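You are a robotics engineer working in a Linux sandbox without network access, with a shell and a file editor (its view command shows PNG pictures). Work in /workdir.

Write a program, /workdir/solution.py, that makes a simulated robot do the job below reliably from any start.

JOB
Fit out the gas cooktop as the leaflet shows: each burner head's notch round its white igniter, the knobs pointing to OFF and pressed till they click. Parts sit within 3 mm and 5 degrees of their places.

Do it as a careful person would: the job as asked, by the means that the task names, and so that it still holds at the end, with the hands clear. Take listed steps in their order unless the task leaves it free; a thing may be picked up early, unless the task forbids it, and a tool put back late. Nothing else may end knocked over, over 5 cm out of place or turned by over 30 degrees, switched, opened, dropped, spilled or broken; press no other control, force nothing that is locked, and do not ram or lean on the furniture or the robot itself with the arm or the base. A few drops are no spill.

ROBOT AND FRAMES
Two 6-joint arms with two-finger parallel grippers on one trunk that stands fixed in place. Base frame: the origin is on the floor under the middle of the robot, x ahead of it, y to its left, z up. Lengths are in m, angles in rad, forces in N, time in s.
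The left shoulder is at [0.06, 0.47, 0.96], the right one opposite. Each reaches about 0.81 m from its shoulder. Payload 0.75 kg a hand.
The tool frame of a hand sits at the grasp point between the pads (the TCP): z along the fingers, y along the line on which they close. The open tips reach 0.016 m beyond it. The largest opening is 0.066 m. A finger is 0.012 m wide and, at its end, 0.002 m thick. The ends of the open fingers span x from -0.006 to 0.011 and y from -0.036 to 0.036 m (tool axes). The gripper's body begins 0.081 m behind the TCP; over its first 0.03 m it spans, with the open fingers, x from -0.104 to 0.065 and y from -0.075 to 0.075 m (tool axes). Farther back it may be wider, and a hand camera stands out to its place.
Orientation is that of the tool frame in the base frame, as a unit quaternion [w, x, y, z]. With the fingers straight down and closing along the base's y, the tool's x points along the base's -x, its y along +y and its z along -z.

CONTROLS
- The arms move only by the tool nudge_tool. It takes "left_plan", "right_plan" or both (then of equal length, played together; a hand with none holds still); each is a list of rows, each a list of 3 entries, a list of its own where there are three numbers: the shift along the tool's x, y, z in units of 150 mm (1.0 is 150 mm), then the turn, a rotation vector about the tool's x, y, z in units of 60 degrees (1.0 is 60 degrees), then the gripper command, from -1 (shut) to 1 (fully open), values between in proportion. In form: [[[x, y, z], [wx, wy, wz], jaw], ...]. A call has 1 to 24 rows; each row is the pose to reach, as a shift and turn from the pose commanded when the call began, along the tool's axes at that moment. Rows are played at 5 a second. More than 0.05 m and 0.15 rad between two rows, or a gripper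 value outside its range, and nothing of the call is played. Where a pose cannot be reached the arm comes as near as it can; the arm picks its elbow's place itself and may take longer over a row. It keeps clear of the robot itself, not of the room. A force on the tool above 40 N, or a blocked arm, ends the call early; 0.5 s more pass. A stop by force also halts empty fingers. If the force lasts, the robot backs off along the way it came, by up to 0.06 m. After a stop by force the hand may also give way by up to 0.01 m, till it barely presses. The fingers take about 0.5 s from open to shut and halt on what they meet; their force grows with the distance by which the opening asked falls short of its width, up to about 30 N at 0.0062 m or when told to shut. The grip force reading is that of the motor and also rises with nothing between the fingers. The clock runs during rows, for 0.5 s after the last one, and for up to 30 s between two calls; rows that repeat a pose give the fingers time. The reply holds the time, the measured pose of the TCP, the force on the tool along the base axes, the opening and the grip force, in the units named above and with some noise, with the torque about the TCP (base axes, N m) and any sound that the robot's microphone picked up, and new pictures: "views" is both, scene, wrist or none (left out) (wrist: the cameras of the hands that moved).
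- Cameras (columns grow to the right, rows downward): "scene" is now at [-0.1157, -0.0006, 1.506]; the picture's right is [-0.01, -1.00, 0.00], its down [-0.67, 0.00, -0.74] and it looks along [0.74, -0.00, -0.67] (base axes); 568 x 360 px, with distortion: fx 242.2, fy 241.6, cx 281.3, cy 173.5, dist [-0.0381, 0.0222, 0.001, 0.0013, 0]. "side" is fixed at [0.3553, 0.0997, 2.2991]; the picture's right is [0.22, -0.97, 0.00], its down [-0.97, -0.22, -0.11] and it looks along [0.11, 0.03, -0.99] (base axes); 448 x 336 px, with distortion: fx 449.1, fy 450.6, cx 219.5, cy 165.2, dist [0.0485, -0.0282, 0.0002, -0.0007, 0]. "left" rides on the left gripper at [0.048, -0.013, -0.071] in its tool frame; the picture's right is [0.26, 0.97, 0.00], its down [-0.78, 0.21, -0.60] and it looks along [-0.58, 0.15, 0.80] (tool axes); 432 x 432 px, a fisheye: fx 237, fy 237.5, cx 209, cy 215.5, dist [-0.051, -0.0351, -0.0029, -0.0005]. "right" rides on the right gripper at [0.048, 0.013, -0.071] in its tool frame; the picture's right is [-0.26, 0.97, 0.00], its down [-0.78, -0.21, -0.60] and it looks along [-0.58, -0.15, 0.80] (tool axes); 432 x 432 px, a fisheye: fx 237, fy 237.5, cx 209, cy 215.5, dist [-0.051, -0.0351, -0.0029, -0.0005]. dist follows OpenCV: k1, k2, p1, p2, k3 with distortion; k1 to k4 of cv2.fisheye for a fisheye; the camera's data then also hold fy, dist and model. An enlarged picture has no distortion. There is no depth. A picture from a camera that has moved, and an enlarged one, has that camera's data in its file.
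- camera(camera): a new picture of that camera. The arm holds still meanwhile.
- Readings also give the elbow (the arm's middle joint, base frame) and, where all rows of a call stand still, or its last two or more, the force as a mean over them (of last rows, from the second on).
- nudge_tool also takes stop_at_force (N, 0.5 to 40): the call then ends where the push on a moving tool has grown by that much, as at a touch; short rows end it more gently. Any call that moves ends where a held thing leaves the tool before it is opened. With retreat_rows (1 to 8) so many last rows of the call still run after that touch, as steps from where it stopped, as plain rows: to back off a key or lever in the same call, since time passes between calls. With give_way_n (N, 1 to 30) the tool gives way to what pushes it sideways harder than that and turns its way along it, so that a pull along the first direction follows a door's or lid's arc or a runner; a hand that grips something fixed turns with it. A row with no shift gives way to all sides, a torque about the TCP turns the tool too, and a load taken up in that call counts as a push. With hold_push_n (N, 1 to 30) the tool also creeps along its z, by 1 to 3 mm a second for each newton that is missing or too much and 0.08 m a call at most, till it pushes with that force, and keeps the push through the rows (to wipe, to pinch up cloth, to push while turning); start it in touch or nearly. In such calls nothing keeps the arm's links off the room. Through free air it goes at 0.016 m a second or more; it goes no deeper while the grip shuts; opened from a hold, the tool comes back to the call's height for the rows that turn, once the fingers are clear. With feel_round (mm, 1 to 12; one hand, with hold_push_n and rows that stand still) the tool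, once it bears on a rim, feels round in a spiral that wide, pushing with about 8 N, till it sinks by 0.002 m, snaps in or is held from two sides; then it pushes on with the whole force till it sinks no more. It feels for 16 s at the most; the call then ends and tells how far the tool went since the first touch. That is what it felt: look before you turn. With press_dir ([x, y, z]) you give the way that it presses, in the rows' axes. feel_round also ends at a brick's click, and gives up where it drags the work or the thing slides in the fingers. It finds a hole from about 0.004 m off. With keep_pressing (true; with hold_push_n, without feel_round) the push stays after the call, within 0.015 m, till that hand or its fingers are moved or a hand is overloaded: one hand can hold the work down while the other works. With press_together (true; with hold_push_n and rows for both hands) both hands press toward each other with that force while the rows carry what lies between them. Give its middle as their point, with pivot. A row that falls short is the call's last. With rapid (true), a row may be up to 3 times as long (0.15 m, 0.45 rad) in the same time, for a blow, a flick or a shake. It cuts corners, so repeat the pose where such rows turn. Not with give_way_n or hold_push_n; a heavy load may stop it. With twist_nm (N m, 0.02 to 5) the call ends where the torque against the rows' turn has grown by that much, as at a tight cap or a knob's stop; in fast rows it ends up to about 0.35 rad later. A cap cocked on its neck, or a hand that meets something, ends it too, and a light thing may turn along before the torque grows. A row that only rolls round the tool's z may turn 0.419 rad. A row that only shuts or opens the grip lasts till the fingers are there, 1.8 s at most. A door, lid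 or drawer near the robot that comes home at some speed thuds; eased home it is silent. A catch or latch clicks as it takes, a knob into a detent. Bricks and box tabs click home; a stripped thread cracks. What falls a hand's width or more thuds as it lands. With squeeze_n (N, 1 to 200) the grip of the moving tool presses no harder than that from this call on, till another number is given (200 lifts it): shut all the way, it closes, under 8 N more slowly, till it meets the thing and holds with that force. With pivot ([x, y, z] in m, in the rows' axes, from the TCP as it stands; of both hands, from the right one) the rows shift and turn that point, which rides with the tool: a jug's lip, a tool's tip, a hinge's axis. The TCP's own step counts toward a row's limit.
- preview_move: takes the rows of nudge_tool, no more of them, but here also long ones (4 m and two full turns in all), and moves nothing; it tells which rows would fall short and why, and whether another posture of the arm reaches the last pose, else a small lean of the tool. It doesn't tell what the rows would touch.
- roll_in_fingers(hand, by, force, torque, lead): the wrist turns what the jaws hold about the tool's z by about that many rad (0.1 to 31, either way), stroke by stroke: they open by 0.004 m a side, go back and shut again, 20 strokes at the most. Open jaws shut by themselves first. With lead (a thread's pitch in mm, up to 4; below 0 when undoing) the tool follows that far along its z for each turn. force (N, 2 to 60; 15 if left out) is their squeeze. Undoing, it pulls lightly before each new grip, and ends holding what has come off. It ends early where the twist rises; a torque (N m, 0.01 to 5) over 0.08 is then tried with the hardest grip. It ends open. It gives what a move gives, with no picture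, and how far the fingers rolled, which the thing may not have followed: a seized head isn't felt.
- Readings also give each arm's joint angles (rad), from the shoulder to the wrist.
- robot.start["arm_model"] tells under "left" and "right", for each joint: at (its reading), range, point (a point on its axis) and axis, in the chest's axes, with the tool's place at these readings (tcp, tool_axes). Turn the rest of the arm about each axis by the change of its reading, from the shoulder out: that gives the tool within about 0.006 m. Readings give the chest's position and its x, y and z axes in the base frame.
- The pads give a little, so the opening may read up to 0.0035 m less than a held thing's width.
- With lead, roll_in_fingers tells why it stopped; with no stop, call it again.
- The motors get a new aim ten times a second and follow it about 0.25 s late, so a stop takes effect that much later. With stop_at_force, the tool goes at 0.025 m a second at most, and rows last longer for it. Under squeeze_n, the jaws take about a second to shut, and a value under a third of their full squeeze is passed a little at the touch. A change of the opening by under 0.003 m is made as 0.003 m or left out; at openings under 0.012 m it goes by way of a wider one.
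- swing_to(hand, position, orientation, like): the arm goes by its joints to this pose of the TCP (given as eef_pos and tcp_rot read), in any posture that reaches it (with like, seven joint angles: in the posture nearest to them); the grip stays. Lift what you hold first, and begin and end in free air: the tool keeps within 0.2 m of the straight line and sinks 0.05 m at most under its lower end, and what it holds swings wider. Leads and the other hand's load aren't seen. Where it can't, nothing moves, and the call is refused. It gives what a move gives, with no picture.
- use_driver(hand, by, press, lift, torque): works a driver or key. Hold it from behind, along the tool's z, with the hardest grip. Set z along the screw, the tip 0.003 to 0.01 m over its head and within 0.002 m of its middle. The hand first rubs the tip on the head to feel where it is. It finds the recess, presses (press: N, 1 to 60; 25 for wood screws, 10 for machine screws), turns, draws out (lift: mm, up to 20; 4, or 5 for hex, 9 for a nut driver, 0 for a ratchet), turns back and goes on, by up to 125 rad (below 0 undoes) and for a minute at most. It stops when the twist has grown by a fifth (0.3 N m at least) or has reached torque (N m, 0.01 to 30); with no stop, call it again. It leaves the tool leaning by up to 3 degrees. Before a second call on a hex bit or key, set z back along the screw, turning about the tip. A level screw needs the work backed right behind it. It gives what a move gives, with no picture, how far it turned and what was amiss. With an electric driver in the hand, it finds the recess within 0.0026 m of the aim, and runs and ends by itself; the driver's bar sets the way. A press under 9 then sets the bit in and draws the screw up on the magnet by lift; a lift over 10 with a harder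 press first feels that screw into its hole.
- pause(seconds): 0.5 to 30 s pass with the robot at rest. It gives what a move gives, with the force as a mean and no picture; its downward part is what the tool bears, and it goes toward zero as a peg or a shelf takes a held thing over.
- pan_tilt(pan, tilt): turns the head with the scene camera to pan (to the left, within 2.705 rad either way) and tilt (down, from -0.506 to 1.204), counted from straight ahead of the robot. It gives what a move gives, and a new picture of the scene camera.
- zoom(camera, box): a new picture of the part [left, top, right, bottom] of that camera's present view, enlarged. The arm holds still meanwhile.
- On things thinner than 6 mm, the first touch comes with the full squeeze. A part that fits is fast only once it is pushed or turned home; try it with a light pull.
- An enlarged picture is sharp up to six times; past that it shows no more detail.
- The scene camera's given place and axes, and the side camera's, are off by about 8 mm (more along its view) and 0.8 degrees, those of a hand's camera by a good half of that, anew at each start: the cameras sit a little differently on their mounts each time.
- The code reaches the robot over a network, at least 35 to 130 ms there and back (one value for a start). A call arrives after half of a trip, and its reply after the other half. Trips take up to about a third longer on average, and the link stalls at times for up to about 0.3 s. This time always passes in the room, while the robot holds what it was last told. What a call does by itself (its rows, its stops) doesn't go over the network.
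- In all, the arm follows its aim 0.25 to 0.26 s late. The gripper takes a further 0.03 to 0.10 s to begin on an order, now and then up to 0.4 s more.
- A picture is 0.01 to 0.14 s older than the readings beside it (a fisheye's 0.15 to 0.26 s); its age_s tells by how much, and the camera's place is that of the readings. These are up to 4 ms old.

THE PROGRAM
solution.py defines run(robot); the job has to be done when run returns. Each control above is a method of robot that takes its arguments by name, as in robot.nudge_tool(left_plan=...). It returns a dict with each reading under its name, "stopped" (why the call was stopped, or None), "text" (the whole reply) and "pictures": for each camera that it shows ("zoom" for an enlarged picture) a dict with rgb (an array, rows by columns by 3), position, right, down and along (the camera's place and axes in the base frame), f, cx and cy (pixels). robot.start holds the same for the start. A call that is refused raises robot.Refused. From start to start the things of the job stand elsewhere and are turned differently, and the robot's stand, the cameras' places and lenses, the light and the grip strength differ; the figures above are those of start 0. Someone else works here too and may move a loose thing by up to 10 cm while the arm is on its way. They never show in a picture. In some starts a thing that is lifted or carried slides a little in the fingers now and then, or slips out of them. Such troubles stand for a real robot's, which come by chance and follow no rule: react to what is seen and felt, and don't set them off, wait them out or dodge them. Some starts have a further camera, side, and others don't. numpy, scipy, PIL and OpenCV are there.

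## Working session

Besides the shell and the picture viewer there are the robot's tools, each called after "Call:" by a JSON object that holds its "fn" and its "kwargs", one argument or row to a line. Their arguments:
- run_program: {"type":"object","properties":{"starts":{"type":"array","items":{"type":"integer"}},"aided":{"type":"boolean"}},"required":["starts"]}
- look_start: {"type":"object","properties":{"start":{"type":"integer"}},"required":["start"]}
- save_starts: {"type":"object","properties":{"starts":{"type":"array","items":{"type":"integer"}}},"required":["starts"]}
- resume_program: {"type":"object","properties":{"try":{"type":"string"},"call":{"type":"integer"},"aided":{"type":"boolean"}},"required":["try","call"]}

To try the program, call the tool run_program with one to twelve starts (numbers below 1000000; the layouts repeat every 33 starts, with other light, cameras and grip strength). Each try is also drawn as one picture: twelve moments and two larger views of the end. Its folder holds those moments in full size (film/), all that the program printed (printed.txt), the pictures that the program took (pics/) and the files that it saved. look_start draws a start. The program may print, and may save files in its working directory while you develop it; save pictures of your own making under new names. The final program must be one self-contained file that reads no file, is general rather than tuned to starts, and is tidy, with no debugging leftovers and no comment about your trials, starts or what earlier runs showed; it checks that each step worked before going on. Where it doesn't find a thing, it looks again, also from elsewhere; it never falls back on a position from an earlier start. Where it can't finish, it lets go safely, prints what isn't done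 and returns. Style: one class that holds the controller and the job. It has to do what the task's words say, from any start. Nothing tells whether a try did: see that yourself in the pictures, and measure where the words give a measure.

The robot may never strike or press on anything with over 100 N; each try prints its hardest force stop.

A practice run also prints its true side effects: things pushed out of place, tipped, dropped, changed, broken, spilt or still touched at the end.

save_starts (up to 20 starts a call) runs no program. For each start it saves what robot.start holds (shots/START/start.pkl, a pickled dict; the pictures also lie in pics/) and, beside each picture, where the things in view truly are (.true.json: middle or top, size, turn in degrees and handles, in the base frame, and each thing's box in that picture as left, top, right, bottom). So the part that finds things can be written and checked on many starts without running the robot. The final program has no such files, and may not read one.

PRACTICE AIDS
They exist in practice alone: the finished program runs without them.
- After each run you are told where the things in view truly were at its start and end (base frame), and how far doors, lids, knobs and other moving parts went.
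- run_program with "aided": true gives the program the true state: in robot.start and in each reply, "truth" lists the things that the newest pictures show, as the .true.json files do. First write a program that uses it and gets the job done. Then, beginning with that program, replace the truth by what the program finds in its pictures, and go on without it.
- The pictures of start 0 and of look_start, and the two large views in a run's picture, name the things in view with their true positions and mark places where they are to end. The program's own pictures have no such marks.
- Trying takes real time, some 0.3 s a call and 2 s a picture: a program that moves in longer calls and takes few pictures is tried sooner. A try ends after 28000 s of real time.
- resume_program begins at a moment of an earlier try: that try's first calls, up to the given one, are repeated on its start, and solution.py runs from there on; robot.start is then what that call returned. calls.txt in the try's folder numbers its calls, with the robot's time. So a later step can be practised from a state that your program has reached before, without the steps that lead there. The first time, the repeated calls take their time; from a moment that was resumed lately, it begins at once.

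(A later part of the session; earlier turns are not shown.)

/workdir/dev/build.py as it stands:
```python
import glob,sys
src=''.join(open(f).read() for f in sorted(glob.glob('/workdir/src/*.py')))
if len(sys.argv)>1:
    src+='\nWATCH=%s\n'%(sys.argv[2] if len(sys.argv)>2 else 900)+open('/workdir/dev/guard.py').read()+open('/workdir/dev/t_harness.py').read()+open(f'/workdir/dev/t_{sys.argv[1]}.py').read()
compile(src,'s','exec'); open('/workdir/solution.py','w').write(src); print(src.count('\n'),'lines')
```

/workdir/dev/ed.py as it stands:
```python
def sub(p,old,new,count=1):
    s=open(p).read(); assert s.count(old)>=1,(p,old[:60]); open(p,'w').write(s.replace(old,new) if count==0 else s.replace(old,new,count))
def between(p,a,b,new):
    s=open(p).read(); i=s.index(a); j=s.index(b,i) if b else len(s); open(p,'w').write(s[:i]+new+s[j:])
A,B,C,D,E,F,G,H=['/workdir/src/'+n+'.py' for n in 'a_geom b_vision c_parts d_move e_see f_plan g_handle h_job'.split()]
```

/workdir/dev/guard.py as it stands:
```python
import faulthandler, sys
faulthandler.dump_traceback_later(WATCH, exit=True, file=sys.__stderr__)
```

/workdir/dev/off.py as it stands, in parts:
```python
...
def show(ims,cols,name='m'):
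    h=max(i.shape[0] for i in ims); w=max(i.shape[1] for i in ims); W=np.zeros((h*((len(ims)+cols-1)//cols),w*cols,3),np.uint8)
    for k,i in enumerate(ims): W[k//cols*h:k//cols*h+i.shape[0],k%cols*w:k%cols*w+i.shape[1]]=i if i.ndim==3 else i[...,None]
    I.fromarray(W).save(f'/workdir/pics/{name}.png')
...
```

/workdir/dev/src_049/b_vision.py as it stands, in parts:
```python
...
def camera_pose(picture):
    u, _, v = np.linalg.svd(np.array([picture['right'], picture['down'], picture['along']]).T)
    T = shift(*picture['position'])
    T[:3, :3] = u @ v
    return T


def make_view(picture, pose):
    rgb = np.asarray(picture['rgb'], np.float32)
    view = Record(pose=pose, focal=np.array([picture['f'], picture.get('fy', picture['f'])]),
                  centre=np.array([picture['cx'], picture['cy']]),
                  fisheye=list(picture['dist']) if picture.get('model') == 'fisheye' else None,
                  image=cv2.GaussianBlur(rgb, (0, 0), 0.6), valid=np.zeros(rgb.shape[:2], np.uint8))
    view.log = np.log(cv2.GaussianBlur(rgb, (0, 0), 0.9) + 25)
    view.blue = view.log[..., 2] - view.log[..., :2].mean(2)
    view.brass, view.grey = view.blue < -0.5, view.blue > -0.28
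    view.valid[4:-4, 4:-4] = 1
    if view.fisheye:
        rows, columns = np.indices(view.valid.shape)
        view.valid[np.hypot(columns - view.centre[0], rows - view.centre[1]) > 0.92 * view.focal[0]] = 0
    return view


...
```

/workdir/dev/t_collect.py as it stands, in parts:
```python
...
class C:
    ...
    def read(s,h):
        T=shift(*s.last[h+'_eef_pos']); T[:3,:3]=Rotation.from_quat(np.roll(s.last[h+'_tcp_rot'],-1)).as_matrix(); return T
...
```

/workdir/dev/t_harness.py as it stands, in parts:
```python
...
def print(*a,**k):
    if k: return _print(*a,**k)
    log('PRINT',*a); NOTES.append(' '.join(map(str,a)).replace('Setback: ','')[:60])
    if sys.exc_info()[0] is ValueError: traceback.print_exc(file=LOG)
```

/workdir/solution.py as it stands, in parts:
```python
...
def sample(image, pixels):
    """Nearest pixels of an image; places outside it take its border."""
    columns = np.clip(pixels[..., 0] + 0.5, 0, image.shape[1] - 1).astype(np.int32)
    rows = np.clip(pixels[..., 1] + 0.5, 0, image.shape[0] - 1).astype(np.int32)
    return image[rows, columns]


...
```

```bash
cd /workdir; cp -r src /tmp/src_053; cat > /tmp/e.py <<'EOF'
exec(open('/workdir/dev/ed.py').read())
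sub(B,"""    view.brass, view.grey = view.blue < -0.5, view.blue > -0.28
""","""    glare = view.image[..., 1] > 0.85 * np.percentile(view.image[..., 1], 99.8)
    view.brass, view.grey = view.blue < np.where(glare, -0.03, -0.5), view.blue > -0.28
""")
EOF
python3 /tmp/e.py; cat > /tmp/t.py <<'EOF'
exec(open('/workdir/dev/off.py').read())
def load(r,n):
    p=json.load(open(f'/workdir/runs/053_start{r}/pics/{n}.json')); p['rgb']=np.array(I.open(f'/workdir/runs/053_start{r}/pics/{n}.png').convert('RGB')); return p
ims=[]
for r,n in [(29329,'196_left'),(29329,'277_left'),(29329,'298_left'),(311294,'196_left')]:
    p=load(r,n); v=make_view(p,camera_pose(p)); ims+= [p['rgb'],(v.brass*120+(v.blue<-.5)*135).astype(np.uint8)]
show(ims,4)
EOF
timeout 40 python3 /tmp/t.py; sed -n 55,130p src/e_see.py; sed -n 60,124p src/g_handle.py; sed -n 175,290p src/g_handle.py
```

```text
        scale = 700 / self.scene['f']
        centre, size = (whole.centre - low) * scale, ((high - low) * scale).astype(int)
        mosaic = np.zeros((size[1], size[0], 3), np.uint8)
        for corner in grid([0, 0.48], [0, 0.48]):
            box_pixels = np.r_[low + corner * (high - low), low + (corner + 0.52) * (high - low)]
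            tile = self.call('zoom', camera='scene', box=box_pixels.round().astype(int).tolist())['pictures']['zoom']
            ratio = 700 / tile['f']
            warp = np.c_[np.eye(2) * ratio, centre - ratio * np.array([tile['cx'], tile['cy']])]
            cv2.warpAffine(np.asarray(tile['rgb'], np.uint8), warp, tuple(size.tolist()), mosaic, cv2.INTER_LINEAR,
                           cv2.BORDER_TRANSPARENT)
        view = make_view(dict(rgb=mosaic, f=700, cx=centre[0], cy=centre[1]), camera_pose(tile))
        table = project(view, grid(np.linspace(0.36, 0.8, 40), np.linspace(-0.35, 0.7, 80), [TABLE]))
        light = view.log.mean(2)
        view.blue -= np.percentile(sample(view.blue, table), 35)
        view.brass, view.grey = view.blue < -0.12, (view.blue > 0.14) | (light < np.median(sample(light, table)) - 0.5)
        return view

    def hob_edges(self, view, T):
        """What shows of the cooktop at pose T, with the parts on it and in the hand in the way.
        To a hand's camera, a fitted bezel stands in for the boss that it surrounds."""
        others = [(solids, T @ inv(self.hob) @ pose) for solids, pose in self.obstacles()[1:]
                  if pose[2, 3] > self.hob[2, 3] - 0.01] + getattr(view, 'in_hand', [])
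        edges = visible_edges(view, COOKTOP, T, others)
        for part in self.parts:
            if part.fitted and part.shape is BEZEL and view.fisheye:
                place = shift(*part.place[:3, 3])
                rims = visible_edges(view, BEZEL, T @ place, [item for item in others if item[0] is not BEZEL.solids])
                rims[:, :3] += place[:3, 3]
                edges = np.vstack([edges[norm(edges[:, :2] - place[:2, 3], axis=1) > 0.012], rims])
        return edges

    def hob_guesses(self, view):
        """Poses in which to look for the cooktop: where it was, then wherever a plate of its size shows."""
        level = self.plate_level()
        if self.hob is not None:
            yield [self.hob]
        places = grid(np.arange(0.38, 0.8, 0.008), np.arange(-0.15, 0.45, 0.008), np.arange(0, 180, 3) * DEG)
        rim = np.array([(x * a, y * b, 0) for x, y in ((120, 215), (120, 100), (120, 0), (0, 215)) for a, b in CORNERS])
        inner, outer = rim * MM, (rim + 45 * np.sign(rim) * (np.abs(rim) > 110)) * MM
        steel = np.clip(view.blue / 0.25, 0, 1)
        scores = np.concatenate([
            (sample(steel, project(view, apply(T, inner))) - sample(steel, project(view, apply(T, outer)))).mean(1)
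            for T in (flat(c[:, 0], c[:, 1], level, c[:, 2]) for c in np.array_split(places, 40))])
        near = grid(span(0.036, 0.003), span(0.027, 0.003), span(6, 1) * DEG)
        for _ in range(8):
            x, y, yaw = place = places[np.argmax(scores)]
            scores[(np.abs(places - place) < [0.035, 0.028, 7 * DEG]).all(1)] = -1
            sides = [flat(x + near[:, 0], y + near[:, 1], level, yaw + side + near[:, 2]) for side in (0, np.pi)]
            yield [poses[i] for poses in sides for i in
                   np.argsort(-sweep(view, self.hob_edges(view, poses[len(poses) // 2]), poses, 0.002))[:2]]

    def find_hob(self, view):
        """The cooktop's pose in the head camera's view."""
        fits, spread, reaches = [], [0.02, 0.02, 0.002, 0.004, 0.004, 0.03], (4, 4, 3, 2, 2, 2)
        if self.hob is None:
            spread, reaches = [0.02] * 3 + [0.03] * 3, (8, 8, 6, 6, 4, 3, 2, 2)
        for guesses in self.hob_guesses(view):
            fits += [track(view, lambda T: self.hob_edges(view, T), T, T, spread, reaches) for T in guesses]
            best = max(fits, key=lambda fit: fit.count)
            if best.support > 0.8:
                break
        if best.support < 0.5:
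            raise RuntimeError('the cooktop is not to be seen')
        return best.pose

    @staticmethod
    def peaks(view, shape, poses, count):
        """The few poses, well apart, in which the shape's colour and edges suit the view best; each with its score."""
        poses = poses[sample(view.valid, project(view, poses[:, :3, 3])) > 0]
        poses = poses[colour_share(view, shape, poses) > 0.65]
        if not len(poses):
            return []
        edges = visible_edges(view, shape, flat(*poses[:, :3, 3].mean(0), yaw_of(poses[0])), edges=shape.plain)
        scores, found = sweep(view, edges, poses, 0.002), []
        for _ in range(count):
            found.append((scores.max(), poses[np.argmax(scores)]))
            self.set_jaw(giver.hand, part.shape.opening)
        self.held = Record(part=part, hand=hand, grip=grip, index=move.index)
        if giver:
            self.set_jaw(hand, 0.0)
            self.release(giver.hand, part.shape.opening)
            self.park(giver.hand)
        else:
            way = self.way_out(part)
            if norm(way) > 0.002:
                self.glide(hand, np.r_[way, 0.003])
            self.rise(hand, 0.02 + (part.shape.clear if part.pose[2, 3] > self.hob[2, 3] - 0.01 else 0))
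        self.look_at_load()

    def hanging_grip(self):
        """The grip at its worst: a grate may swing down about the pads until its frame lies against the fingers."""
        if self.held.part.shape is not GRATE:
            return self.held.grip
        hold, pad = GRATE.holds[self.held.index], shift(0.003, 0, 0.011)
        return pad @ turn('y', 77 * DEG - np.arccos(-hold[2, 2])) @ inv(pad) @ inv(hold)

    def load_pose(self):
        return self.tool(self.held.hand) @ self.held.grip

    def look_at_load(self, with_hob=False):
        view = self.hand_view(self.held.hand)
        if self.locate_held(view).support < SEEN:
            raise RuntimeError(f'the {self.held.part.shape.name} does not show in the fingers')
        if with_hob:
            self.locate_hob(view)

    def carry(self, target):
        """Takes the held part, no higher than needed, round the shoulder to the target pose or above it."""
        hand, shape = self.held.hand, self.held.part.shape
        start, end = self.tool(hand), target @ inv(self.held.grip)
        heights, with_leaflet = self.height_map(0.012, leaflet=False), self.height_map(0.012)
        points = np.vstack([apply(self.held.grip, shape.sole), *hand_points(shape.width),
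                            apply(self.hanging_grip(), shape.sole) + 0.008 * end[2, :3]])
        share, steps = np.linspace(0, 1, 25), np.abs(np.arange(25)[:, None] - np.arange(25))
        polar = np.array([(azimuth_of(hand, T[:3, 3]), distance_of(hand, T[:3, 3])) for T in (start, end)])
        azimuth, distance = (polar[0] + (polar[1] - polar[0]) * share[:, None]).T
        turned = wrap(yaw_of(target) - yaw_of(self.load_pose()))
        options = []
        for angle, bow in grid([turned, turned - np.sign(turned) * 2 * np.pi], [0, 0.03, 0.07, -0.04]):
            path = turn('z', angle * (share - 1)) @ end
            out = distance - bow * np.sin(np.pi * share)
            path[:, :2, 3] = SHOULDER[hand][:2] + out[:, None] * np.c_[np.cos(azimuth), np.sin(azimuth)]
            needed = end[2, 3] + 0.012 - self.clearance(heights, path, points)
            needed[0], needed[-1] = start[2, 3], max(end[2, 3], needed[-1] * (shape is GRATE))
            path[:, 2, 3] = (needed - 0.008 * np.maximum(steps - 2, 0)).max(1)
            path = within_reach(hand, path)
            q, strain = inverse(hand, path), shoulder_strain(hand, path, path @ self.held.grip, shape.weight).max()
            cost = (np.abs(np.diff(q, axis=0)).max(1) ** 2).sum() + 5 * path[:, 2, 3].mean()
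            cost += 5 * max(0, 0.05 - joint_room(q[1:-1]).min()) + 20 * max(0, strain - MAX_STRAIN)
            options.append((cost + 0.05 * (self.clearance(with_leaflet, path, points) < 0).sum(), path))
        path = min(options, key=lambda option: option[0])[1]
        length = max(norm(np.diff(path[:, :3, 3], axis=0), axis=1).sum() / 0.025, abs(turned) / 0.12)
        path = path[np.unique(np.linspace(0, 24, int(length) + 2).round().astype(int))]
        self.play(hand, [path[0], *path, path[-1], path[-1]])

    def hover(self, target, height, tolerance):
        """Settles the held part so far above a pose."""
        shape, grip = self.held.part.shape, self.held.grip
        self.settle(self.held.hand, shift(z=height) @ target @ inv(grip), apply(grip, shape.pegs), tolerance)

    def lower(self, target, beyond):
        self.lay_down(move.target)

    def pass_over(self, move):
        """Holds a grate out to the left hand, which takes it by the opposite prong."""
        self.lift(move)
        self.carry(move.target)
        self.set_jaw(move.hand, 0.0)
        self.look_at_load()
        move.part.pose = self.load_pose()

    def slide(self, move):
        """Slides a part along what it lies on."""
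        hand, part = move.hand, move.part
        way, hold = gap(move.target, part.pose), inv(part.pose) @ self.target[hand]
        self.play(hand, [nudged(part.pose, way * share) @ hold for share in np.linspace(0, 1, 18)])
        self.relax(hand)
        there = self.tool(hand) @ inv(hold)
        part.pose = flat(*there[:2, 3], part.pose[2, 3], yaw_of(there))
        self.release(hand, part.shape.opening)
        self.refresh(hand, part, 0.012)

    def centre_cap(self, move):
        """Slides a cap on its head to the middle, where it drops in; lifted, it might bring the head along."""
        hand, part = move.hand, move.part
        self.glide(hand, gap(move.target, part.pose)[:3] * [1, 1, 0], 0.001)
        self.relax(hand)
        self.release(hand, part.shape.opening)
        self.inspect(hand, part, inv(self.hob) @ move.target)

    def press_home(self, hand):
        """Presses straight down, harder and harder, until the knob clicks."""
        self.heading[hand] = np.array([0.0, 1, 0, 0, 0, 0])
        for push in np.arange(0.2, 2.1, 0.2):
            reply = self.play(hand, [self.target[hand]] * 2, push=push)
            if reply.get('heard') == 'snap' or reply[hand + '_wrist_force'][2] > 32:
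                break
        return reply.get('heard') == 'snap'

    def height_over(self, goal):
        return self.load_pose()[2, 3] - (self.hob @ goal)[2, 3]

    def insert(self, goal, aside):
        """Lowers the held part into its pose on the cooktop; tells whether it went in."""
        hand, shape = self.held.hand, self.held.part.shape
        if not self.can_bring(self.hob @ goal):
            raise RuntimeError(f'the {shape.name} has swung in the fingers')
        self.hover(self.hob @ goal, shape.clear + 0.01, 0.002)
        self.look_at_load(True)
        outward = self.target[hand][:3, 2] * [1, 1, 0]
        outward = outward / norm(outward) if shape is RING else -toward_shoulder(hand, self.target[hand][:3, 3])
        self.hover(shift(*outward * (aside - 0.003 * (shape is RING))) @ self.hob @ goal, shape.depth + 0.004, 0.0007)
        if shape is KNOB:
            self.lower(self.hob @ goal, 0.006 - shape.depth)
            if self.height_over(goal) > shape.depth - 0.002:
                return False
        reply = self.lower(self.hob @ goal, 0.001)
        if shape is RING:
            self.glide(hand, 0.005 * outward, 0.002)
        if shape is KNOB:
            return self.height_over(goal) < 0.008 and (reply.get('heard') == 'snap' or self.press_home(hand))
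        if shape.slack < self.height_over(goal) < 0.0065:
            self.glide(hand, np.array([0, 0, -0.003]))
        return self.height_over(goal) < shape.slack

    def seat(self, move):
        self.lift(move)
        hand, part, shape = move.hand, move.part, move.part.shape
        goal = inv(self.hob) @ move.target
        self.carry(shift(z=shape.clear + 0.015) @ move.target)
        for attempt, aside in enumerate((0, -0.0015, 0.001, 0, -0.001, 0.002)):
            if attempt:
                self.relax(hand)
                self.rise(hand, shape.clear + 0.012)
                self.set_jaw(hand, 0.0)
            self.look_at_load(True)
            home = self.insert(goal, aside)
            if home:
                break
        if shape is KNOB and not home:
            raise RuntimeError('the knob does not go on its stem')
        self.let_go()
        if home:
            self.inspect(hand, part, goal)

    def inspect(self, hand, part, goal, turn_limit=3.5 * DEG):
        """Notes where the hand's camera shows the part, and tells whether that is its pose on the cooktop.
        A head has some play, and its cap goes where the head is; a cap far off its middle can only lie on top."""
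        view = self.hand_view(hand)
        hob = self.locate_hob(view)
        fit = self.locate_part(view, part, hob @ goal, 0.009, True)
        if fit.support < SEEN:
            part.pose, part.last, part.fitted = None, self.pose_of(part), False
            raise RuntimeError(f'the {part.shape.name} does not show in its place')
        error = untwist(inv(hob @ goal) @ fit.pose)
        lifted = error[2] + part.shape.radius * norm(error[3:5])
        if part.shape.kind == 'cap' and norm(error[:2]) > 0.005:
            ray = (view.pose - fit.pose)[:3, 3]
            fit.pose = flat(*fit.pose[:3, 3] + ray * (part.shape.depth - error[2]) / ray[2], yaw_of(fit.pose))
        part.fitted = norm(error[:2]) < 0.0028 and lifted < 0.003 and abs(error[5]) < turn_limit
        part.pose = goal if part.fitted else self.hob @ inv(hob) @ fit.pose
        for head, cap in zip(self.parts[2:4], self.parts[4:6]):
            if head is part and part.fitted:
                cap.place[:2, 3] = (inv(hob) @ fit.pose)[:2, 3]
        return part.fitted

    def review(self):
        """Inspects the uppermost part on each burner and stem anew, in doubt twice; what has been knocked has to be
        done again."""
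        known = [part for part in self.parts if part.pose is not None]
        spots = np.array([self.pose_of(part)[:2, 3] for part in known])
        for index, part in enumerate(known):
            too_far = self.pushes and distance_of('left', spots[index]) > 0.7
            if part.fitted and not too_far and (norm(spots[index + 1:] - spots[index], axis=1) > 0.03).all():
                goal = part.pose
                for distance, aside in ((0.05, 0), (0.03, 0.035)):
                    top = shift(y=aside) @ self.hob @ goal @ shift(z=part.shape.height)
```

View /workdir/pics/m.png

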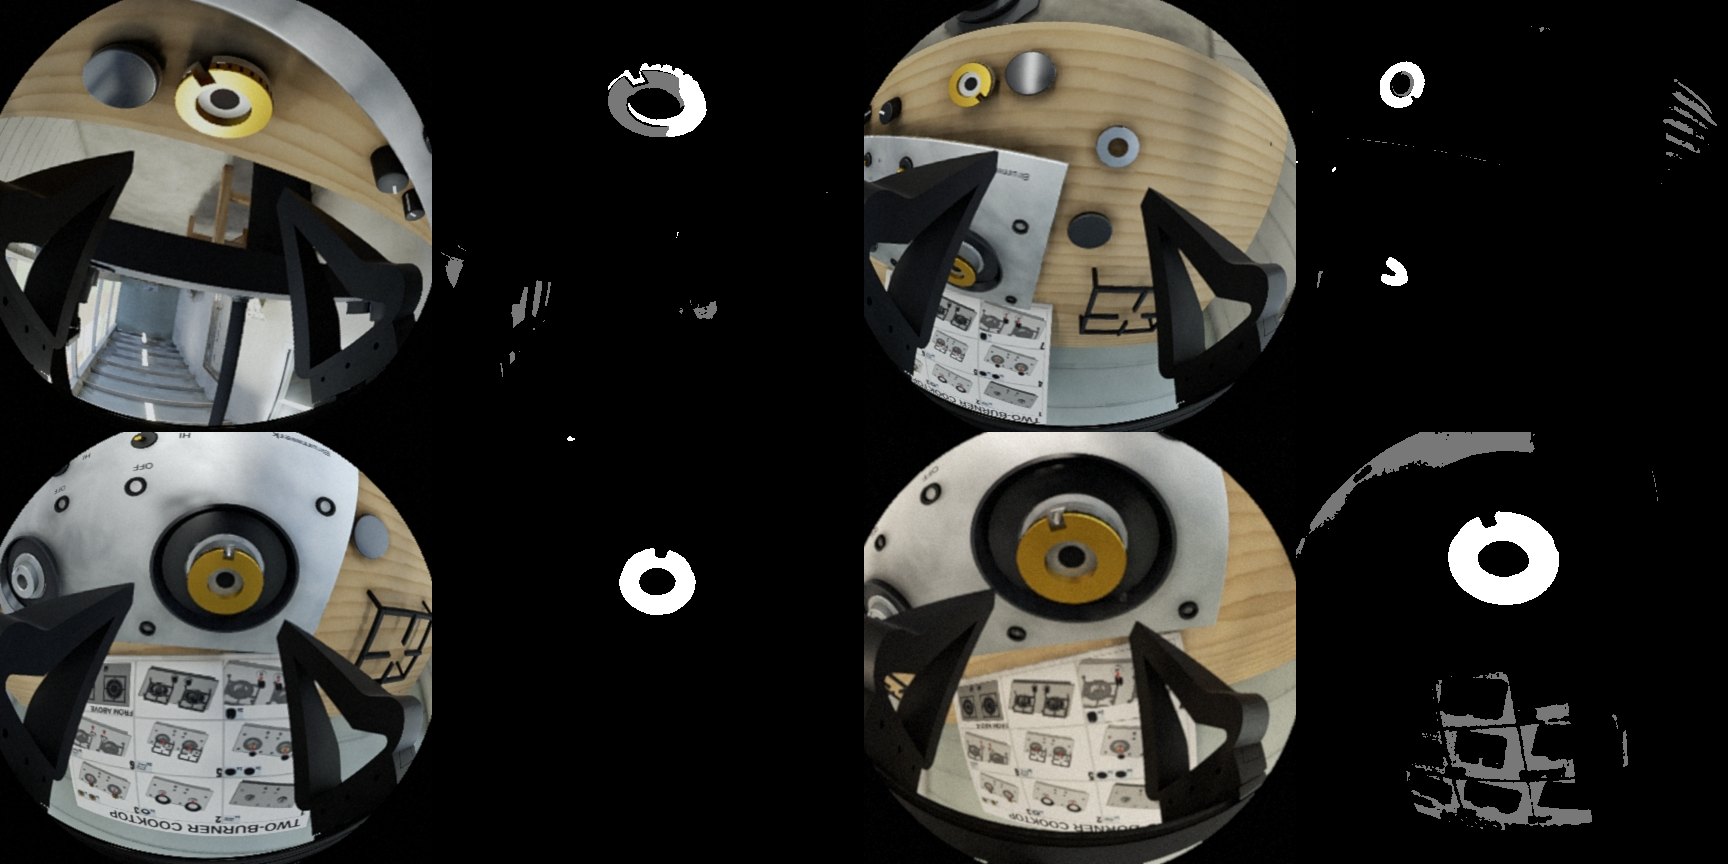

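```bash
cd /workdir; cat > /tmp/e.py <<'EOF'
exec(open('/workdir/dev/ed.py').read())
sub(B,"0.85 * np.percentile","0.93 * np.percentile")
sub(B,"np.where(glare, -0.03, -0.5)","np.where(glare, -0.055, -0.5)")
EOF
python3 /tmp/e.py; timeout 40 python3 /tmp/t.py; python3 dev/build.py; diff solution.py dev/solution_053.py; awk 'length>120' solution.py | wc -l; python3 -c "
import ast;ast.parse(open('/workdir/solution.py').read())
import random;print(random.sample(range(1000,1000000),10))"
```

```text
1789 lines
264,265c264
<     glare = view.image[..., 1] > 0.93 * np.percentile(view.image[..., 1], 99.8)
<     view.brass, view.grey = view.blue < np.where(glare, -0.055, -0.5), view.blue > -0.28
---
>     view.brass, view.grey = view.blue < -0.5, view.blue > -0.28
0
[164941, 502174, 849016, 357932, 423829, 469128, 221197, 73920, 443835, 169271]
```

View /workdir/pics/m.png

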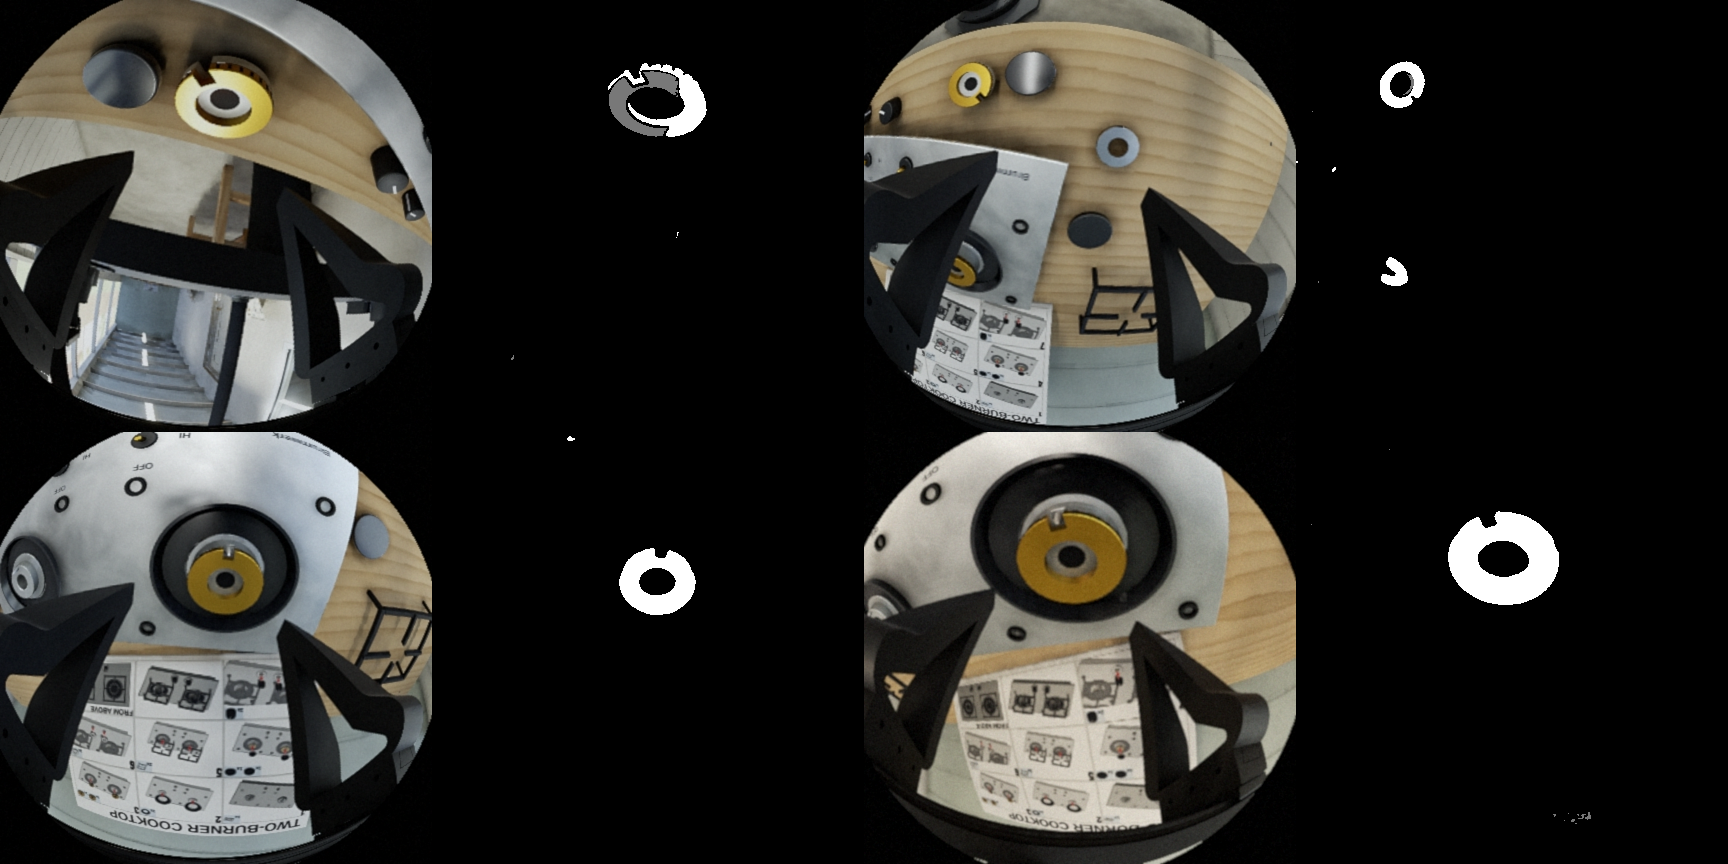

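Call:
{"fn": "run_program", "kwargs": {
  "starts": [29329,164941,502174,849016,357932,423829,469128,221197,73920,443835,169271],
  "aided": false
}}

```text
start 29329: the program ran to its end; ended at 1065 s after 653 calls; force stops 0; side effects: none; picture: runs/054_start29329/film.png
truly, at the start (base frame, m): gas cooktop middle [0.623, 0.122, 0.777], turned -93.0 degrees; drip ring middle [0.463, 0.572, 0.747], turned -107.0 degrees; large burner head middle [0.418, -0.142, 0.752], turned -7.0 degrees; large burner cap middle [0.608, 0.427, 0.747], turned -87.0 degrees; burner grate middle [0.775, 0.521, 0.765], turned 88.0 degrees; knob bezel middle [0.491, 0.445, 0.744], turned -110.0 degrees; drip ring middle [0.462, -0.318, 0.747], turned -147.0 degrees; small burner head middle [0.421, 0.286, 0.752], turned 132.0 degrees; small burner cap middle [0.412, -0.042, 0.747], turned -95.0 degrees; burner grate middle [0.674, -0.288, 0.765], turned 67.0 degrees; knob bezel middle [0.505, -0.164, 0.744], turned 45.0 degrees; control knob middle [0.429, 0.148, 0.752], turned 153.0 degrees; control knob middle [0.414, 0.06, 0.752], turned 7.0 degrees
truly, at the end (base frame, m): gas cooktop middle [0.619, 0.126, 0.777], turned -92.0 degrees; drip ring middle [0.651, 0.242, 0.793], turned -74.0 degrees; large burner head middle [0.65, 0.242, 0.804], turned -92.0 degrees; large burner cap middle [0.65, 0.242, 0.817], turned -60.0 degrees; burner grate middle [0.651, 0.242, 0.811], turned 88.0 degrees; knob bezel middle [0.521, 0.174, 0.79], turned -128.0 degrees; drip ring middle [0.642, 0.008, 0.793], turned 170.0 degrees; small burner head middle [0.643, 0.007, 0.804], turned -92.0 degrees; small burner cap middle [0.642, 0.008, 0.817], turned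 -94.0 degrees; burner grate middle [0.642, 0.008, 0.811], turned -92.0 degrees; knob bezel middle [0.518, 0.085, 0.79], turned 58.0 degrees; control knob middle [0.521, 0.174, 0.807], turned -92.0 degrees; control knob middle [0.518, 0.084, 0.807], turned -91.0 degrees
Setback: stopped in row 7 (left hand): the held thing left the tool; the commanded pose is now the measured one
Setback: the small burner cap does not show in the fingers
Setback: stopped in row 1 (left hand): the held thing left the tool; the commanded pose is now the measured one
The cooktop is fitted out.

start 164941: the program ran to its end; ended at 706 s after 453 calls; force stops 0; side effects: none; picture: runs/054_start164941/film.png
truly, at the start (base frame, m): gas cooktop middle [0.581, 0.202, 0.777], turned -87.0 degrees; drip ring middle [0.44, 0.727, 0.747], turned 173.0 degrees; large burner head middle [0.361, -0.022, 0.752], turned -4.0 degrees; large burner cap middle [0.38, 0.339, 0.747], turned -83.0 degrees; burner grate middle [0.73, 0.636, 0.765], turned -40.0 degrees; knob bezel middle [0.538, 0.487, 0.744], turned -132.0 degrees; drip ring middle [0.48, -0.307, 0.747], turned 53.0 degrees; small burner head middle [0.358, 0.487, 0.752], turned -6.0 degrees; small burner cap middle [0.384, 0.069, 0.747], turned -60.0 degrees; burner grate middle [0.705, -0.204, 0.765], turned -91.0 degrees; knob bezel middle [0.554, -0.09, 0.744], turned -65.0 degrees; control knob middle [0.383, 0.241, 0.752], turned -170.0 degrees; control knob middle [0.409, -0.107, 0.752], turned -174.0 degrees
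truly, at the end (base frame, m): gas cooktop middle [0.563, 0.211, 0.777], turned -91.0 degrees; drip ring middle [0.594, 0.329, 0.793], turned 97.0 degrees; large burner head middle [0.593, 0.328, 0.804], turned -92.0 degrees; large burner cap middle [0.594, 0.328, 0.817], turned 51.0 degrees; burner grate middle [0.592, 0.329, 0.811], turned -91.0 degrees; knob bezel middle [0.463, 0.259, 0.79], turned 122.0 degrees; drip ring middle [0.59, 0.092, 0.793], turned 127.0 degrees; small burner head middle [0.589, 0.093, 0.804], turned -91.0 degrees; small burner cap middle [0.589, 0.093, 0.817], turned -106.0 degrees; burner grate middle [0.589, 0.092, 0.811], turned 89.0 degrees; knob bezel middle [0.462, 0.168, 0.79], turned -21.0 degrees; control knob middle [0.464, 0.258, 0.807], turned -91.0 degrees; control knob middle [0.462, 0.168, 0.807], turned -91.0 degrees
The cooktop is fitted out.

start 502174: the program ran to its end; ended at 811 s after 502 calls; force stops 0; side effects: none; picture: runs/054_start502174/film.png
truly, at the start (base frame, m): gas cooktop middle [0.566, 0.153, 0.777], turned -90.0 degrees; drip ring middle [0.41, 0.517, 0.747], turned -64.0 degrees; large burner head middle [0.36, -0.036, 0.752], turned 5.0 degrees; large burner cap middle [0.375, 0.272, 0.747], turned -90.0 degrees; burner grate middle [0.741, 0.528, 0.765], turned 148.0 degrees; knob bezel middle [0.359, 0.342, 0.744], turned -179.0 degrees; drip ring middle [0.403, -0.236, 0.747], turned -92.0 degrees; small burner head middle [0.552, 0.525, 0.752], turned -157.0 degrees; small burner cap middle [0.523, -0.16, 0.747], turned -80.0 degrees; burner grate middle [0.704, -0.187, 0.765], turned 177.0 degrees; knob bezel middle [0.528, -0.343, 0.744], turned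 15.0 degrees; control knob middle [0.36, 0.162, 0.752], turned -150.0 degrees; control knob middle [0.394, 0.069, 0.752], turned 97.0 degrees
truly, at the end (base frame, m): gas cooktop middle [0.543, 0.167, 0.777], turned -96.0 degrees; drip ring middle [0.584, 0.281, 0.793], turned -58.0 degrees; large burner head middle [0.583, 0.281, 0.804], turned -96.0 degrees; large burner cap middle [0.582, 0.281, 0.817], turned 40.0 degrees; burner grate middle [0.582, 0.28, 0.811], turned 84.0 degrees; knob bezel middle [0.448, 0.221, 0.79], turned -169.0 degrees; drip ring middle [0.561, 0.046, 0.793], turned -172.0 degrees; small burner head middle [0.56, 0.046, 0.804], turned -96.0 degrees; small burner cap middle [0.561, 0.046, 0.817], turned -129.0 degrees; burner grate middle [0.56, 0.048, 0.811], turned -6.0 degrees; knob bezel middle [0.439, 0.131, 0.79], turned 55.0 degrees; control knob middle [0.439, 0.132, 0.807], turned -96.0 degrees; control knob middle [0.448, 0.221, 0.807], turned -95.0 degrees
Setback: the grate is not where it was
The cooktop is fitted out.

start 849016: the program ran to its end; ended at 1032 s after 645 calls; force stops 0; side effects: none; picture: runs/054_start849016/film.png
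truly, at the start (base frame, m): gas cooktop middle [0.623, 0.122, 0.777], turned -93.0 degrees; drip ring middle [0.463, 0.572, 0.747], turned -107.0 degrees; large burner head middle [0.418, -0.142, 0.752], turned -7.0 degrees; large burner cap middle [0.608, 0.428, 0.747], turned -87.0 degrees; burner grate middle [0.774, 0.521, 0.765], turned 88.0 degrees; knob bezel middle [0.491, 0.445, 0.744], turned -110.0 degrees; drip ring middle [0.462, -0.318, 0.747], turned -146.0 degrees; small burner head middle [0.421, 0.286, 0.752], turned 132.0 degrees; small burner cap middle [0.412, -0.042, 0.747], turned -95.0 degrees; burner grate middle [0.674, -0.287, 0.765], turned 67.0 degrees; knob bezel middle [0.505, -0.164, 0.744], turned 45.0 degrees; control knob middle [0.429, 0.148, 0.752], turned 153.0 degrees; control knob middle [0.414, 0.06, 0.752], turned 7.0 degrees
truly, at the end (base frame, m): gas cooktop middle [0.624, 0.124, 0.777], turned -91.0 degrees; drip ring middle [0.654, 0.241, 0.793], turned -78.0 degrees; large burner head middle [0.653, 0.241, 0.804], turned -92.0 degrees; large burner cap middle [0.652, 0.241, 0.817], turned -59.0 degrees; burner grate middle [0.653, 0.24, 0.811], turned 89.0 degrees; knob bezel middle [0.525, 0.171, 0.79], turned -127.0 degrees; drip ring middle [0.649, 0.006, 0.793], turned -46.0 degrees; small burner head middle [0.65, 0.006, 0.804], turned -91.0 degrees; small burner cap middle [0.649, 0.007, 0.817], turned -80.0 degrees; burner grate middle [0.649, 0.007, 0.811], turned -91.0 degrees; knob bezel middle [0.523, 0.081, 0.79], turned 74.0 degrees; control knob middle [0.525, 0.17, 0.807], turned -92.0 degrees; control knob middle [0.523, 0.08, 0.807], turned -90.0 degrees
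Setback: the small burner head is not where it was
The cooktop is fitted out.

start 357932: the program ran to its end; ended at 758 s after 461 calls; force stops 0; side effects: none; picture: runs/054_start357932/film.png
truly, at the start (base frame, m): gas cooktop middle [0.62, 0.21, 0.777], turned -90.0 degrees; drip ring middle [0.456, 0.693, 0.747], turned -139.0 degrees; large burner head middle [0.402, -0.05, 0.752], turned 139.0 degrees; large burner cap middle [0.43, 0.317, 0.747], turned -89.0 degrees; burner grate middle [0.662, 0.576, 0.765], turned -7.0 degrees; knob bezel middle [0.515, 0.526, 0.744], turned -70.0 degrees; drip ring middle [0.483, -0.218, 0.747], turned -83.0 degrees; small burner head middle [0.403, 0.425, 0.752], turned 177.0 degrees; small burner cap middle [0.417, 0.045, 0.747], turned 82.0 degrees; burner grate middle [0.685, -0.193, 0.765], turned -69.0 degrees; knob bezel middle [0.527, -0.08, 0.744], turned 84.0 degrees; control knob middle [0.394, 0.24, 0.752], turned -55.0 degrees; control knob middle [0.435, 0.127, 0.752], turned 18.0 degrees
truly, at the end (base frame, m): gas cooktop middle [0.593, 0.223, 0.777], turned -96.0 degrees; drip ring middle [0.633, 0.336, 0.793], turned -136.0 degrees; large burner head middle [0.633, 0.337, 0.804], turned -96.0 degrees; large burner cap middle [0.632, 0.336, 0.817], turned 41.0 degrees; burner grate middle [0.634, 0.337, 0.811], turned -6.0 degrees; knob bezel middle [0.499, 0.277, 0.79], turned -89.0 degrees; drip ring middle [0.61, 0.102, 0.793], turned -12.0 degrees; small burner head middle [0.609, 0.103, 0.804], turned -96.0 degrees; small burner cap middle [0.61, 0.103, 0.817], turned 47.0 degrees; burner grate middle [0.609, 0.102, 0.811], turned -6.0 degrees; knob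 bezel middle [0.489, 0.188, 0.79], turned 83.0 degrees; control knob middle [0.489, 0.188, 0.807], turned -96.0 degrees; control knob middle [0.498, 0.278, 0.807], turned -95.0 degrees
Setback: the drip ring is not where it was
The cooktop is fitted out.

start 423829: the program ran to its end; ended at 859 s after 530 calls; force stops 0; side effects: none; picture: runs/054_start423829/film.png
truly, at the start (base frame, m): gas cooktop middle [0.568, 0.165, 0.777], turned -91.0 degrees; drip ring middle [0.457, 0.662, 0.747], turned 13.0 degrees; large burner head middle [0.356, -0.037, 0.752], turned -4.0 degrees; large burner cap middle [0.375, 0.321, 0.747], turned -109.0 degrees; burner grate middle [0.673, 0.638, 0.765], turned 178.0 degrees; knob bezel middle [0.371, 0.425, 0.744], turned -68.0 degrees; drip ring middle [0.479, -0.249, 0.747], turned 139.0 degrees; small burner head middle [0.594, 0.459, 0.752], turned 58.0 degrees; small burner cap middle [0.328, 0.046, 0.747], turned 5.0 degrees; burner grate middle [0.727, -0.265, 0.765], turned -169.0 degrees; knob bezel middle [0.537, -0.108, 0.744], turned -89.0 degrees; control knob middle [0.36, 0.222, 0.752], turned 138.0 degrees; control knob middle [0.392, 0.101, 0.752], turned 9.0 degrees
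truly, at the end (base frame, m): gas cooktop middle [0.552, 0.174, 0.777], turned -94.0 degrees; drip ring middle [0.591, 0.288, 0.793], turned -65.0 degrees; large burner head middle [0.589, 0.289, 0.804], turned -95.0 degrees; large burner cap middle [0.588, 0.289, 0.817], turned 19.0 degrees; burner grate middle [0.588, 0.289, 0.811], turned 85.0 degrees; knob bezel middle [0.456, 0.226, 0.79], turned -79.0 degrees; drip ring middle [0.572, 0.054, 0.793], turned 67.0 degrees; small burner head middle [0.571, 0.054, 0.804], turned -95.0 degrees; small burner cap middle [0.571, 0.054, 0.817], turned -46.0 degrees; burner grate middle [0.57, 0.053, 0.811], turned -5.0 degrees; knob bezel middle [0.449, 0.136, 0.79], turned -34.0 degrees; control knob middle [0.449, 0.137, 0.807], turned -95.0 degrees; control knob middle [0.456, 0.226, 0.807], turned -94.0 degrees
Setback: stopped in row 2 (right hand): the held thing left the tool; the commanded pose is now the measured one
The cooktop is fitted out.

start 469128: the program ran to its end; ended at 738 s after 453 calls; force stops 0; side effects: none; picture: runs/054_start469128/film.png
truly, at the start (base frame, m): gas cooktop middle [0.57, 0.16, 0.777], turned -90.0 degrees; drip ring middle [0.449, 0.623, 0.747], turned -31.0 degrees; large burner head middle [0.376, -0.051, 0.752], turned 12.0 degrees; large burner cap middle [0.372, 0.239, 0.747], turned -180.0 degrees; burner grate middle [0.648, 0.568, 0.765], turned -84.0 degrees; knob bezel middle [0.368, 0.464, 0.744], turned -73.0 degrees; drip ring middle [0.436, -0.293, 0.747], turned 1.0 degrees; small burner head middle [0.372, 0.353, 0.752], turned 156.0 degrees; small burner cap middle [0.372, 0.059, 0.747], turned -93.0 degrees; burner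 grate middle [0.66, -0.257, 0.765], turned 43.0 degrees; knob bezel middle [0.462, -0.168, 0.744], turned -98.0 degrees; control knob middle [0.461, 0.458, 0.752], turned -98.0 degrees; control knob middle [0.366, 0.156, 0.752], turned 108.0 degrees
truly, at the end (base frame, m): gas cooktop middle [0.551, 0.171, 0.777], turned -94.0 degrees; drip ring middle [0.588, 0.285, 0.793], turned -110.0 degrees; large burner head middle [0.588, 0.286, 0.804], turned -96.0 degrees; large burner cap middle [0.589, 0.286, 0.817], turned 88.0 degrees; burner grate middle [0.589, 0.286, 0.811], turned -94.0 degrees; knob bezel middle [0.455, 0.224, 0.79], turned -90.0 degrees; drip ring middle [0.572, 0.05, 0.793], turned 108.0 degrees; small burner head middle [0.571, 0.051, 0.804], turned -95.0 degrees; small burner cap middle [0.571, 0.051, 0.817], turned -156.0 degrees; burner grate middle [0.57, 0.051, 0.811], turned 175.0 degrees; knob bezel middle [0.448, 0.134, 0.79], turned -176.0 degrees; control knob middle [0.455, 0.223, 0.807], turned -95.0 degrees; control knob middle [0.448, 0.134, 0.807], turned -95.0 degrees
The cooktop is fitted out.

start 221197: the program ran to its end; ended at 742 s after 471 calls; force stops 0; side effects: none; picture: runs/054_start221197/film.png
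truly, at the start (base frame, m): gas cooktop middle [0.575, 0.131, 0.777], turned -91.0 degrees; drip ring middle [0.396, 0.491, 0.747], turned -85.0 degrees; large burner head middle [0.461, -0.183, 0.752], turned -16.0 degrees; large burner cap middle [0.373, 0.232, 0.747], turned -97.0 degrees; burner grate middle [0.702, 0.498, 0.765], turned -22.0 degrees; knob bezel middle [0.539, 0.436, 0.744], turned -24.0 degrees; drip ring middle [0.428, -0.329, 0.747], turned -5.0 degrees; small burner head middle [0.382, 0.344, 0.752], turned -38.0 degrees; small burner cap middle [0.359, -0.025, 0.747], turned 123.0 degrees; burner grate middle [0.638, -0.268, 0.765], turned 159.0 degrees; knob bezel middle [0.356, -0.127, 0.744], turned -132.0 degrees; control knob middle [0.385, 0.15, 0.752], turned 154.0 degrees; control knob middle [0.374, 0.07, 0.752], turned 9.0 degrees
truly, at the end (base frame, m): gas cooktop middle [0.542, 0.152, 0.777], turned -99.0 degrees; drip ring middle [0.588, 0.262, 0.793], turned -48.0 degrees; large burner head middle [0.589, 0.263, 0.804], turned -99.0 degrees; large burner cap middle [0.588, 0.264, 0.817], turned 164.0 degrees; burner grate middle [0.589, 0.262, 0.811], turned -9.0 degrees; knob bezel middle [0.45, 0.213, 0.79], turned -169.0 degrees; drip ring middle [0.552, 0.031, 0.793], turned -93.0 degrees; small burner head middle [0.551, 0.03, 0.804], turned -99.0 degrees; small burner cap middle [0.552, 0.03, 0.817], turned 85.0 degrees; burner grate middle [0.551, 0.029, 0.811], turned -9.0 degrees; knob bezel middle [0.437, 0.123, 0.79], turned -52.0 degrees; control knob middle [0.451, 0.212, 0.807], turned -99.0 degrees; control knob middle [0.436, 0.123, 0.807], turned -98.0 degrees
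The cooktop is fitted out.

start 73920: the program ran to its end; ended at 719 s after 440 calls; force stops 0; side effects: none; picture: runs/054_start73920/film.png
truly, at the start (base frame, m): gas cooktop middle [0.57, 0.16, 0.777], turned -90.0 degrees; drip ring middle [0.449, 0.623, 0.747], turned -31.0 degrees; large burner head middle [0.376, -0.051, 0.752], turned 12.0 degrees; large burner cap middle [0.372, 0.239, 0.747], turned -180.0 degrees; burner grate middle [0.648, 0.568, 0.765], turned -84.0 degrees; knob bezel middle [0.368, 0.464, 0.744], turned -73.0 degrees; drip ring middle [0.436, -0.293, 0.747], turned 1.0 degrees; small burner head middle [0.372, 0.353, 0.752], turned 156.0 degrees; small burner cap middle [0.372, 0.059, 0.747], turned -93.0 degrees; burner grate middle [0.66, -0.257, 0.765], turned 43.0 degrees; knob bezel middle [0.462, -0.168, 0.744], turned -98.0 degrees; control knob middle [0.461, 0.458, 0.752], turned -98.0 degrees; control knob middle [0.366, 0.156, 0.752], turned 108.0 degrees
truly, at the end (base frame, m): gas cooktop middle [0.546, 0.173, 0.777], turned -96.0 degrees; drip ring middle [0.587, 0.287, 0.793], turned -111.0 degrees; large burner head middle [0.586, 0.288, 0.804], turned -96.0 degrees; large burner cap middle [0.585, 0.288, 0.817], turned 85.0 degrees; burner grate middle [0.587, 0.286, 0.811], turned -96.0 degrees; knob bezel middle [0.451, 0.228, 0.79], turned -94.0 degrees; drip ring middle [0.565, 0.053, 0.793], turned -95.0 degrees; small burner head middle [0.563, 0.053, 0.804], turned -97.0 degrees; small burner cap middle [0.564, 0.053, 0.817], turned -143.0 degrees; burner grate middle [0.563, 0.053, 0.811], turned 174.0 degrees; knob bezel middle [0.443, 0.137, 0.79], turned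 -129.0 degrees; control knob middle [0.451, 0.228, 0.807], turned -95.0 degrees; control knob middle [0.442, 0.138, 0.807], turned -95.0 degrees
Setback: the drip ring is not where it was
The cooktop is fitted out.

start 443835: the program ran to its end; ended at 842 s after 512 calls; force stops 0; side effects: none; picture: runs/054_start443835/film.png
truly, at the start (base frame, m): gas cooktop middle [0.601, 0.121, 0.777], turned -90.0 degrees; drip ring middle [0.494, 0.568, 0.747], turned 89.0 degrees; large burner head middle [0.417, -0.042, 0.752], turned 6.0 degrees; large burner cap middle [0.4, 0.309, 0.747], turned 41.0 degrees; burner grate middle [0.73, 0.519, 0.765], turned -86.0 degrees; knob bezel middle [0.382, 0.462, 0.744], turned -7.0 degrees; drip ring middle [0.401, -0.25, 0.747], turned 0.0 degrees; small burner head middle [0.593, 0.448, 0.752], turned 160.0 degrees; small burner cap middle [0.37, 0.04, 0.747], turned -63.0 degrees; burner grate middle [0.596, -0.251, 0.765], turned 144.0 degrees; knob bezel middle [0.379, -0.14, 0.744], turned -89.0 degrees; control knob middle [0.396, 0.195, 0.752], turned 169.0 degrees; control knob middle [0.377, 0.131, 0.752], turned 39.0 degrees
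truly, at the end (base frame, m): gas cooktop middle [0.589, 0.13, 0.777], turned -92.0 degrees; drip ring middle [0.622, 0.246, 0.793], turned 13.0 degrees; large burner head middle [0.622, 0.246, 0.804], turned -93.0 degrees; large burner cap middle [0.622, 0.246, 0.817], turned 173.0 degrees; burner grate middle [0.622, 0.246, 0.811], turned -92.0 degrees; knob bezel middle [0.491, 0.18, 0.79], turned -24.0 degrees; drip ring middle [0.612, 0.012, 0.793], turned 108.0 degrees; small burner head middle [0.611, 0.012, 0.804], turned -92.0 degrees; small burner cap middle [0.611, 0.012, 0.817], turned -95.0 degrees; burner grate middle [0.611, 0.012, 0.811], turned -2.0 degrees; knob bezel middle [0.487, 0.09, 0.79], turned -2.0 degrees; control knob middle [0.491, 0.179, 0.807], turned -93.0 degrees; control knob middle [0.487, 0.089, 0.807], turned -92.0 degrees
The cooktop is fitted out.

start 169271: the program ran to its end; ended at 756 s after 489 calls; force stops 0; side effects: none; picture: runs/054_start169271/film.png
truly, at the start (base frame, m): gas cooktop middle [0.62, 0.21, 0.777], turned -90.0 degrees; drip ring middle [0.456, 0.693, 0.747], turned -139.0 degrees; large burner head middle [0.402, -0.05, 0.752], turned 139.0 degrees; large burner cap middle [0.43, 0.317, 0.747], turned -89.0 degrees; burner grate middle [0.662, 0.576, 0.765], turned -7.0 degrees; knob bezel middle [0.515, 0.526, 0.744], turned -70.0 degrees; drip ring middle [0.483, -0.218, 0.747], turned -83.0 degrees; small burner head middle [0.403, 0.425, 0.752], turned 177.0 degrees; small burner cap middle [0.417, 0.045, 0.747], turned 82.0 degrees; burner grate middle [0.685, -0.193, 0.765], turned -69.0 degrees; knob bezel middle [0.527, -0.079, 0.744], turned 84.0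 degrees; control knob middle [0.394, 0.24, 0.752], turned -55.0 degrees; control knob middle [0.435, 0.127, 0.752], turned 18.0 degrees
truly, at the end (base frame, m): gas cooktop middle [0.593, 0.223, 0.777], turned -96.0 degrees; drip ring middle [0.634, 0.336, 0.793], turned 137.0 degrees; large burner head middle [0.633, 0.338, 0.804], turned -94.0 degrees; large burner cap middle [0.633, 0.337, 0.817], turned -170.0 degrees; burner grate middle [0.634, 0.338, 0.811], turned -6.0 degrees; knob bezel middle [0.499, 0.279, 0.79], turned -121.0 degrees; drip ring middle [0.609, 0.102, 0.793], turned -14.0 degrees; small burner head middle [0.608, 0.103, 0.804], turned -100.0 degrees; small burner cap middle [0.609, 0.103, 0.817], turned 46.0 degrees; burner grate middle [0.608, 0.104, 0.811], turned -6.0 degrees; knob bezel middle [0.488, 0.189, 0.79], turned 78.0 degrees; control knob middle [0.488, 0.189, 0.807], turned -95.0 degrees; control knob middle [0.498, 0.279, 0.807], turned -96.0 degrees
The cooktop is fitted out.
```

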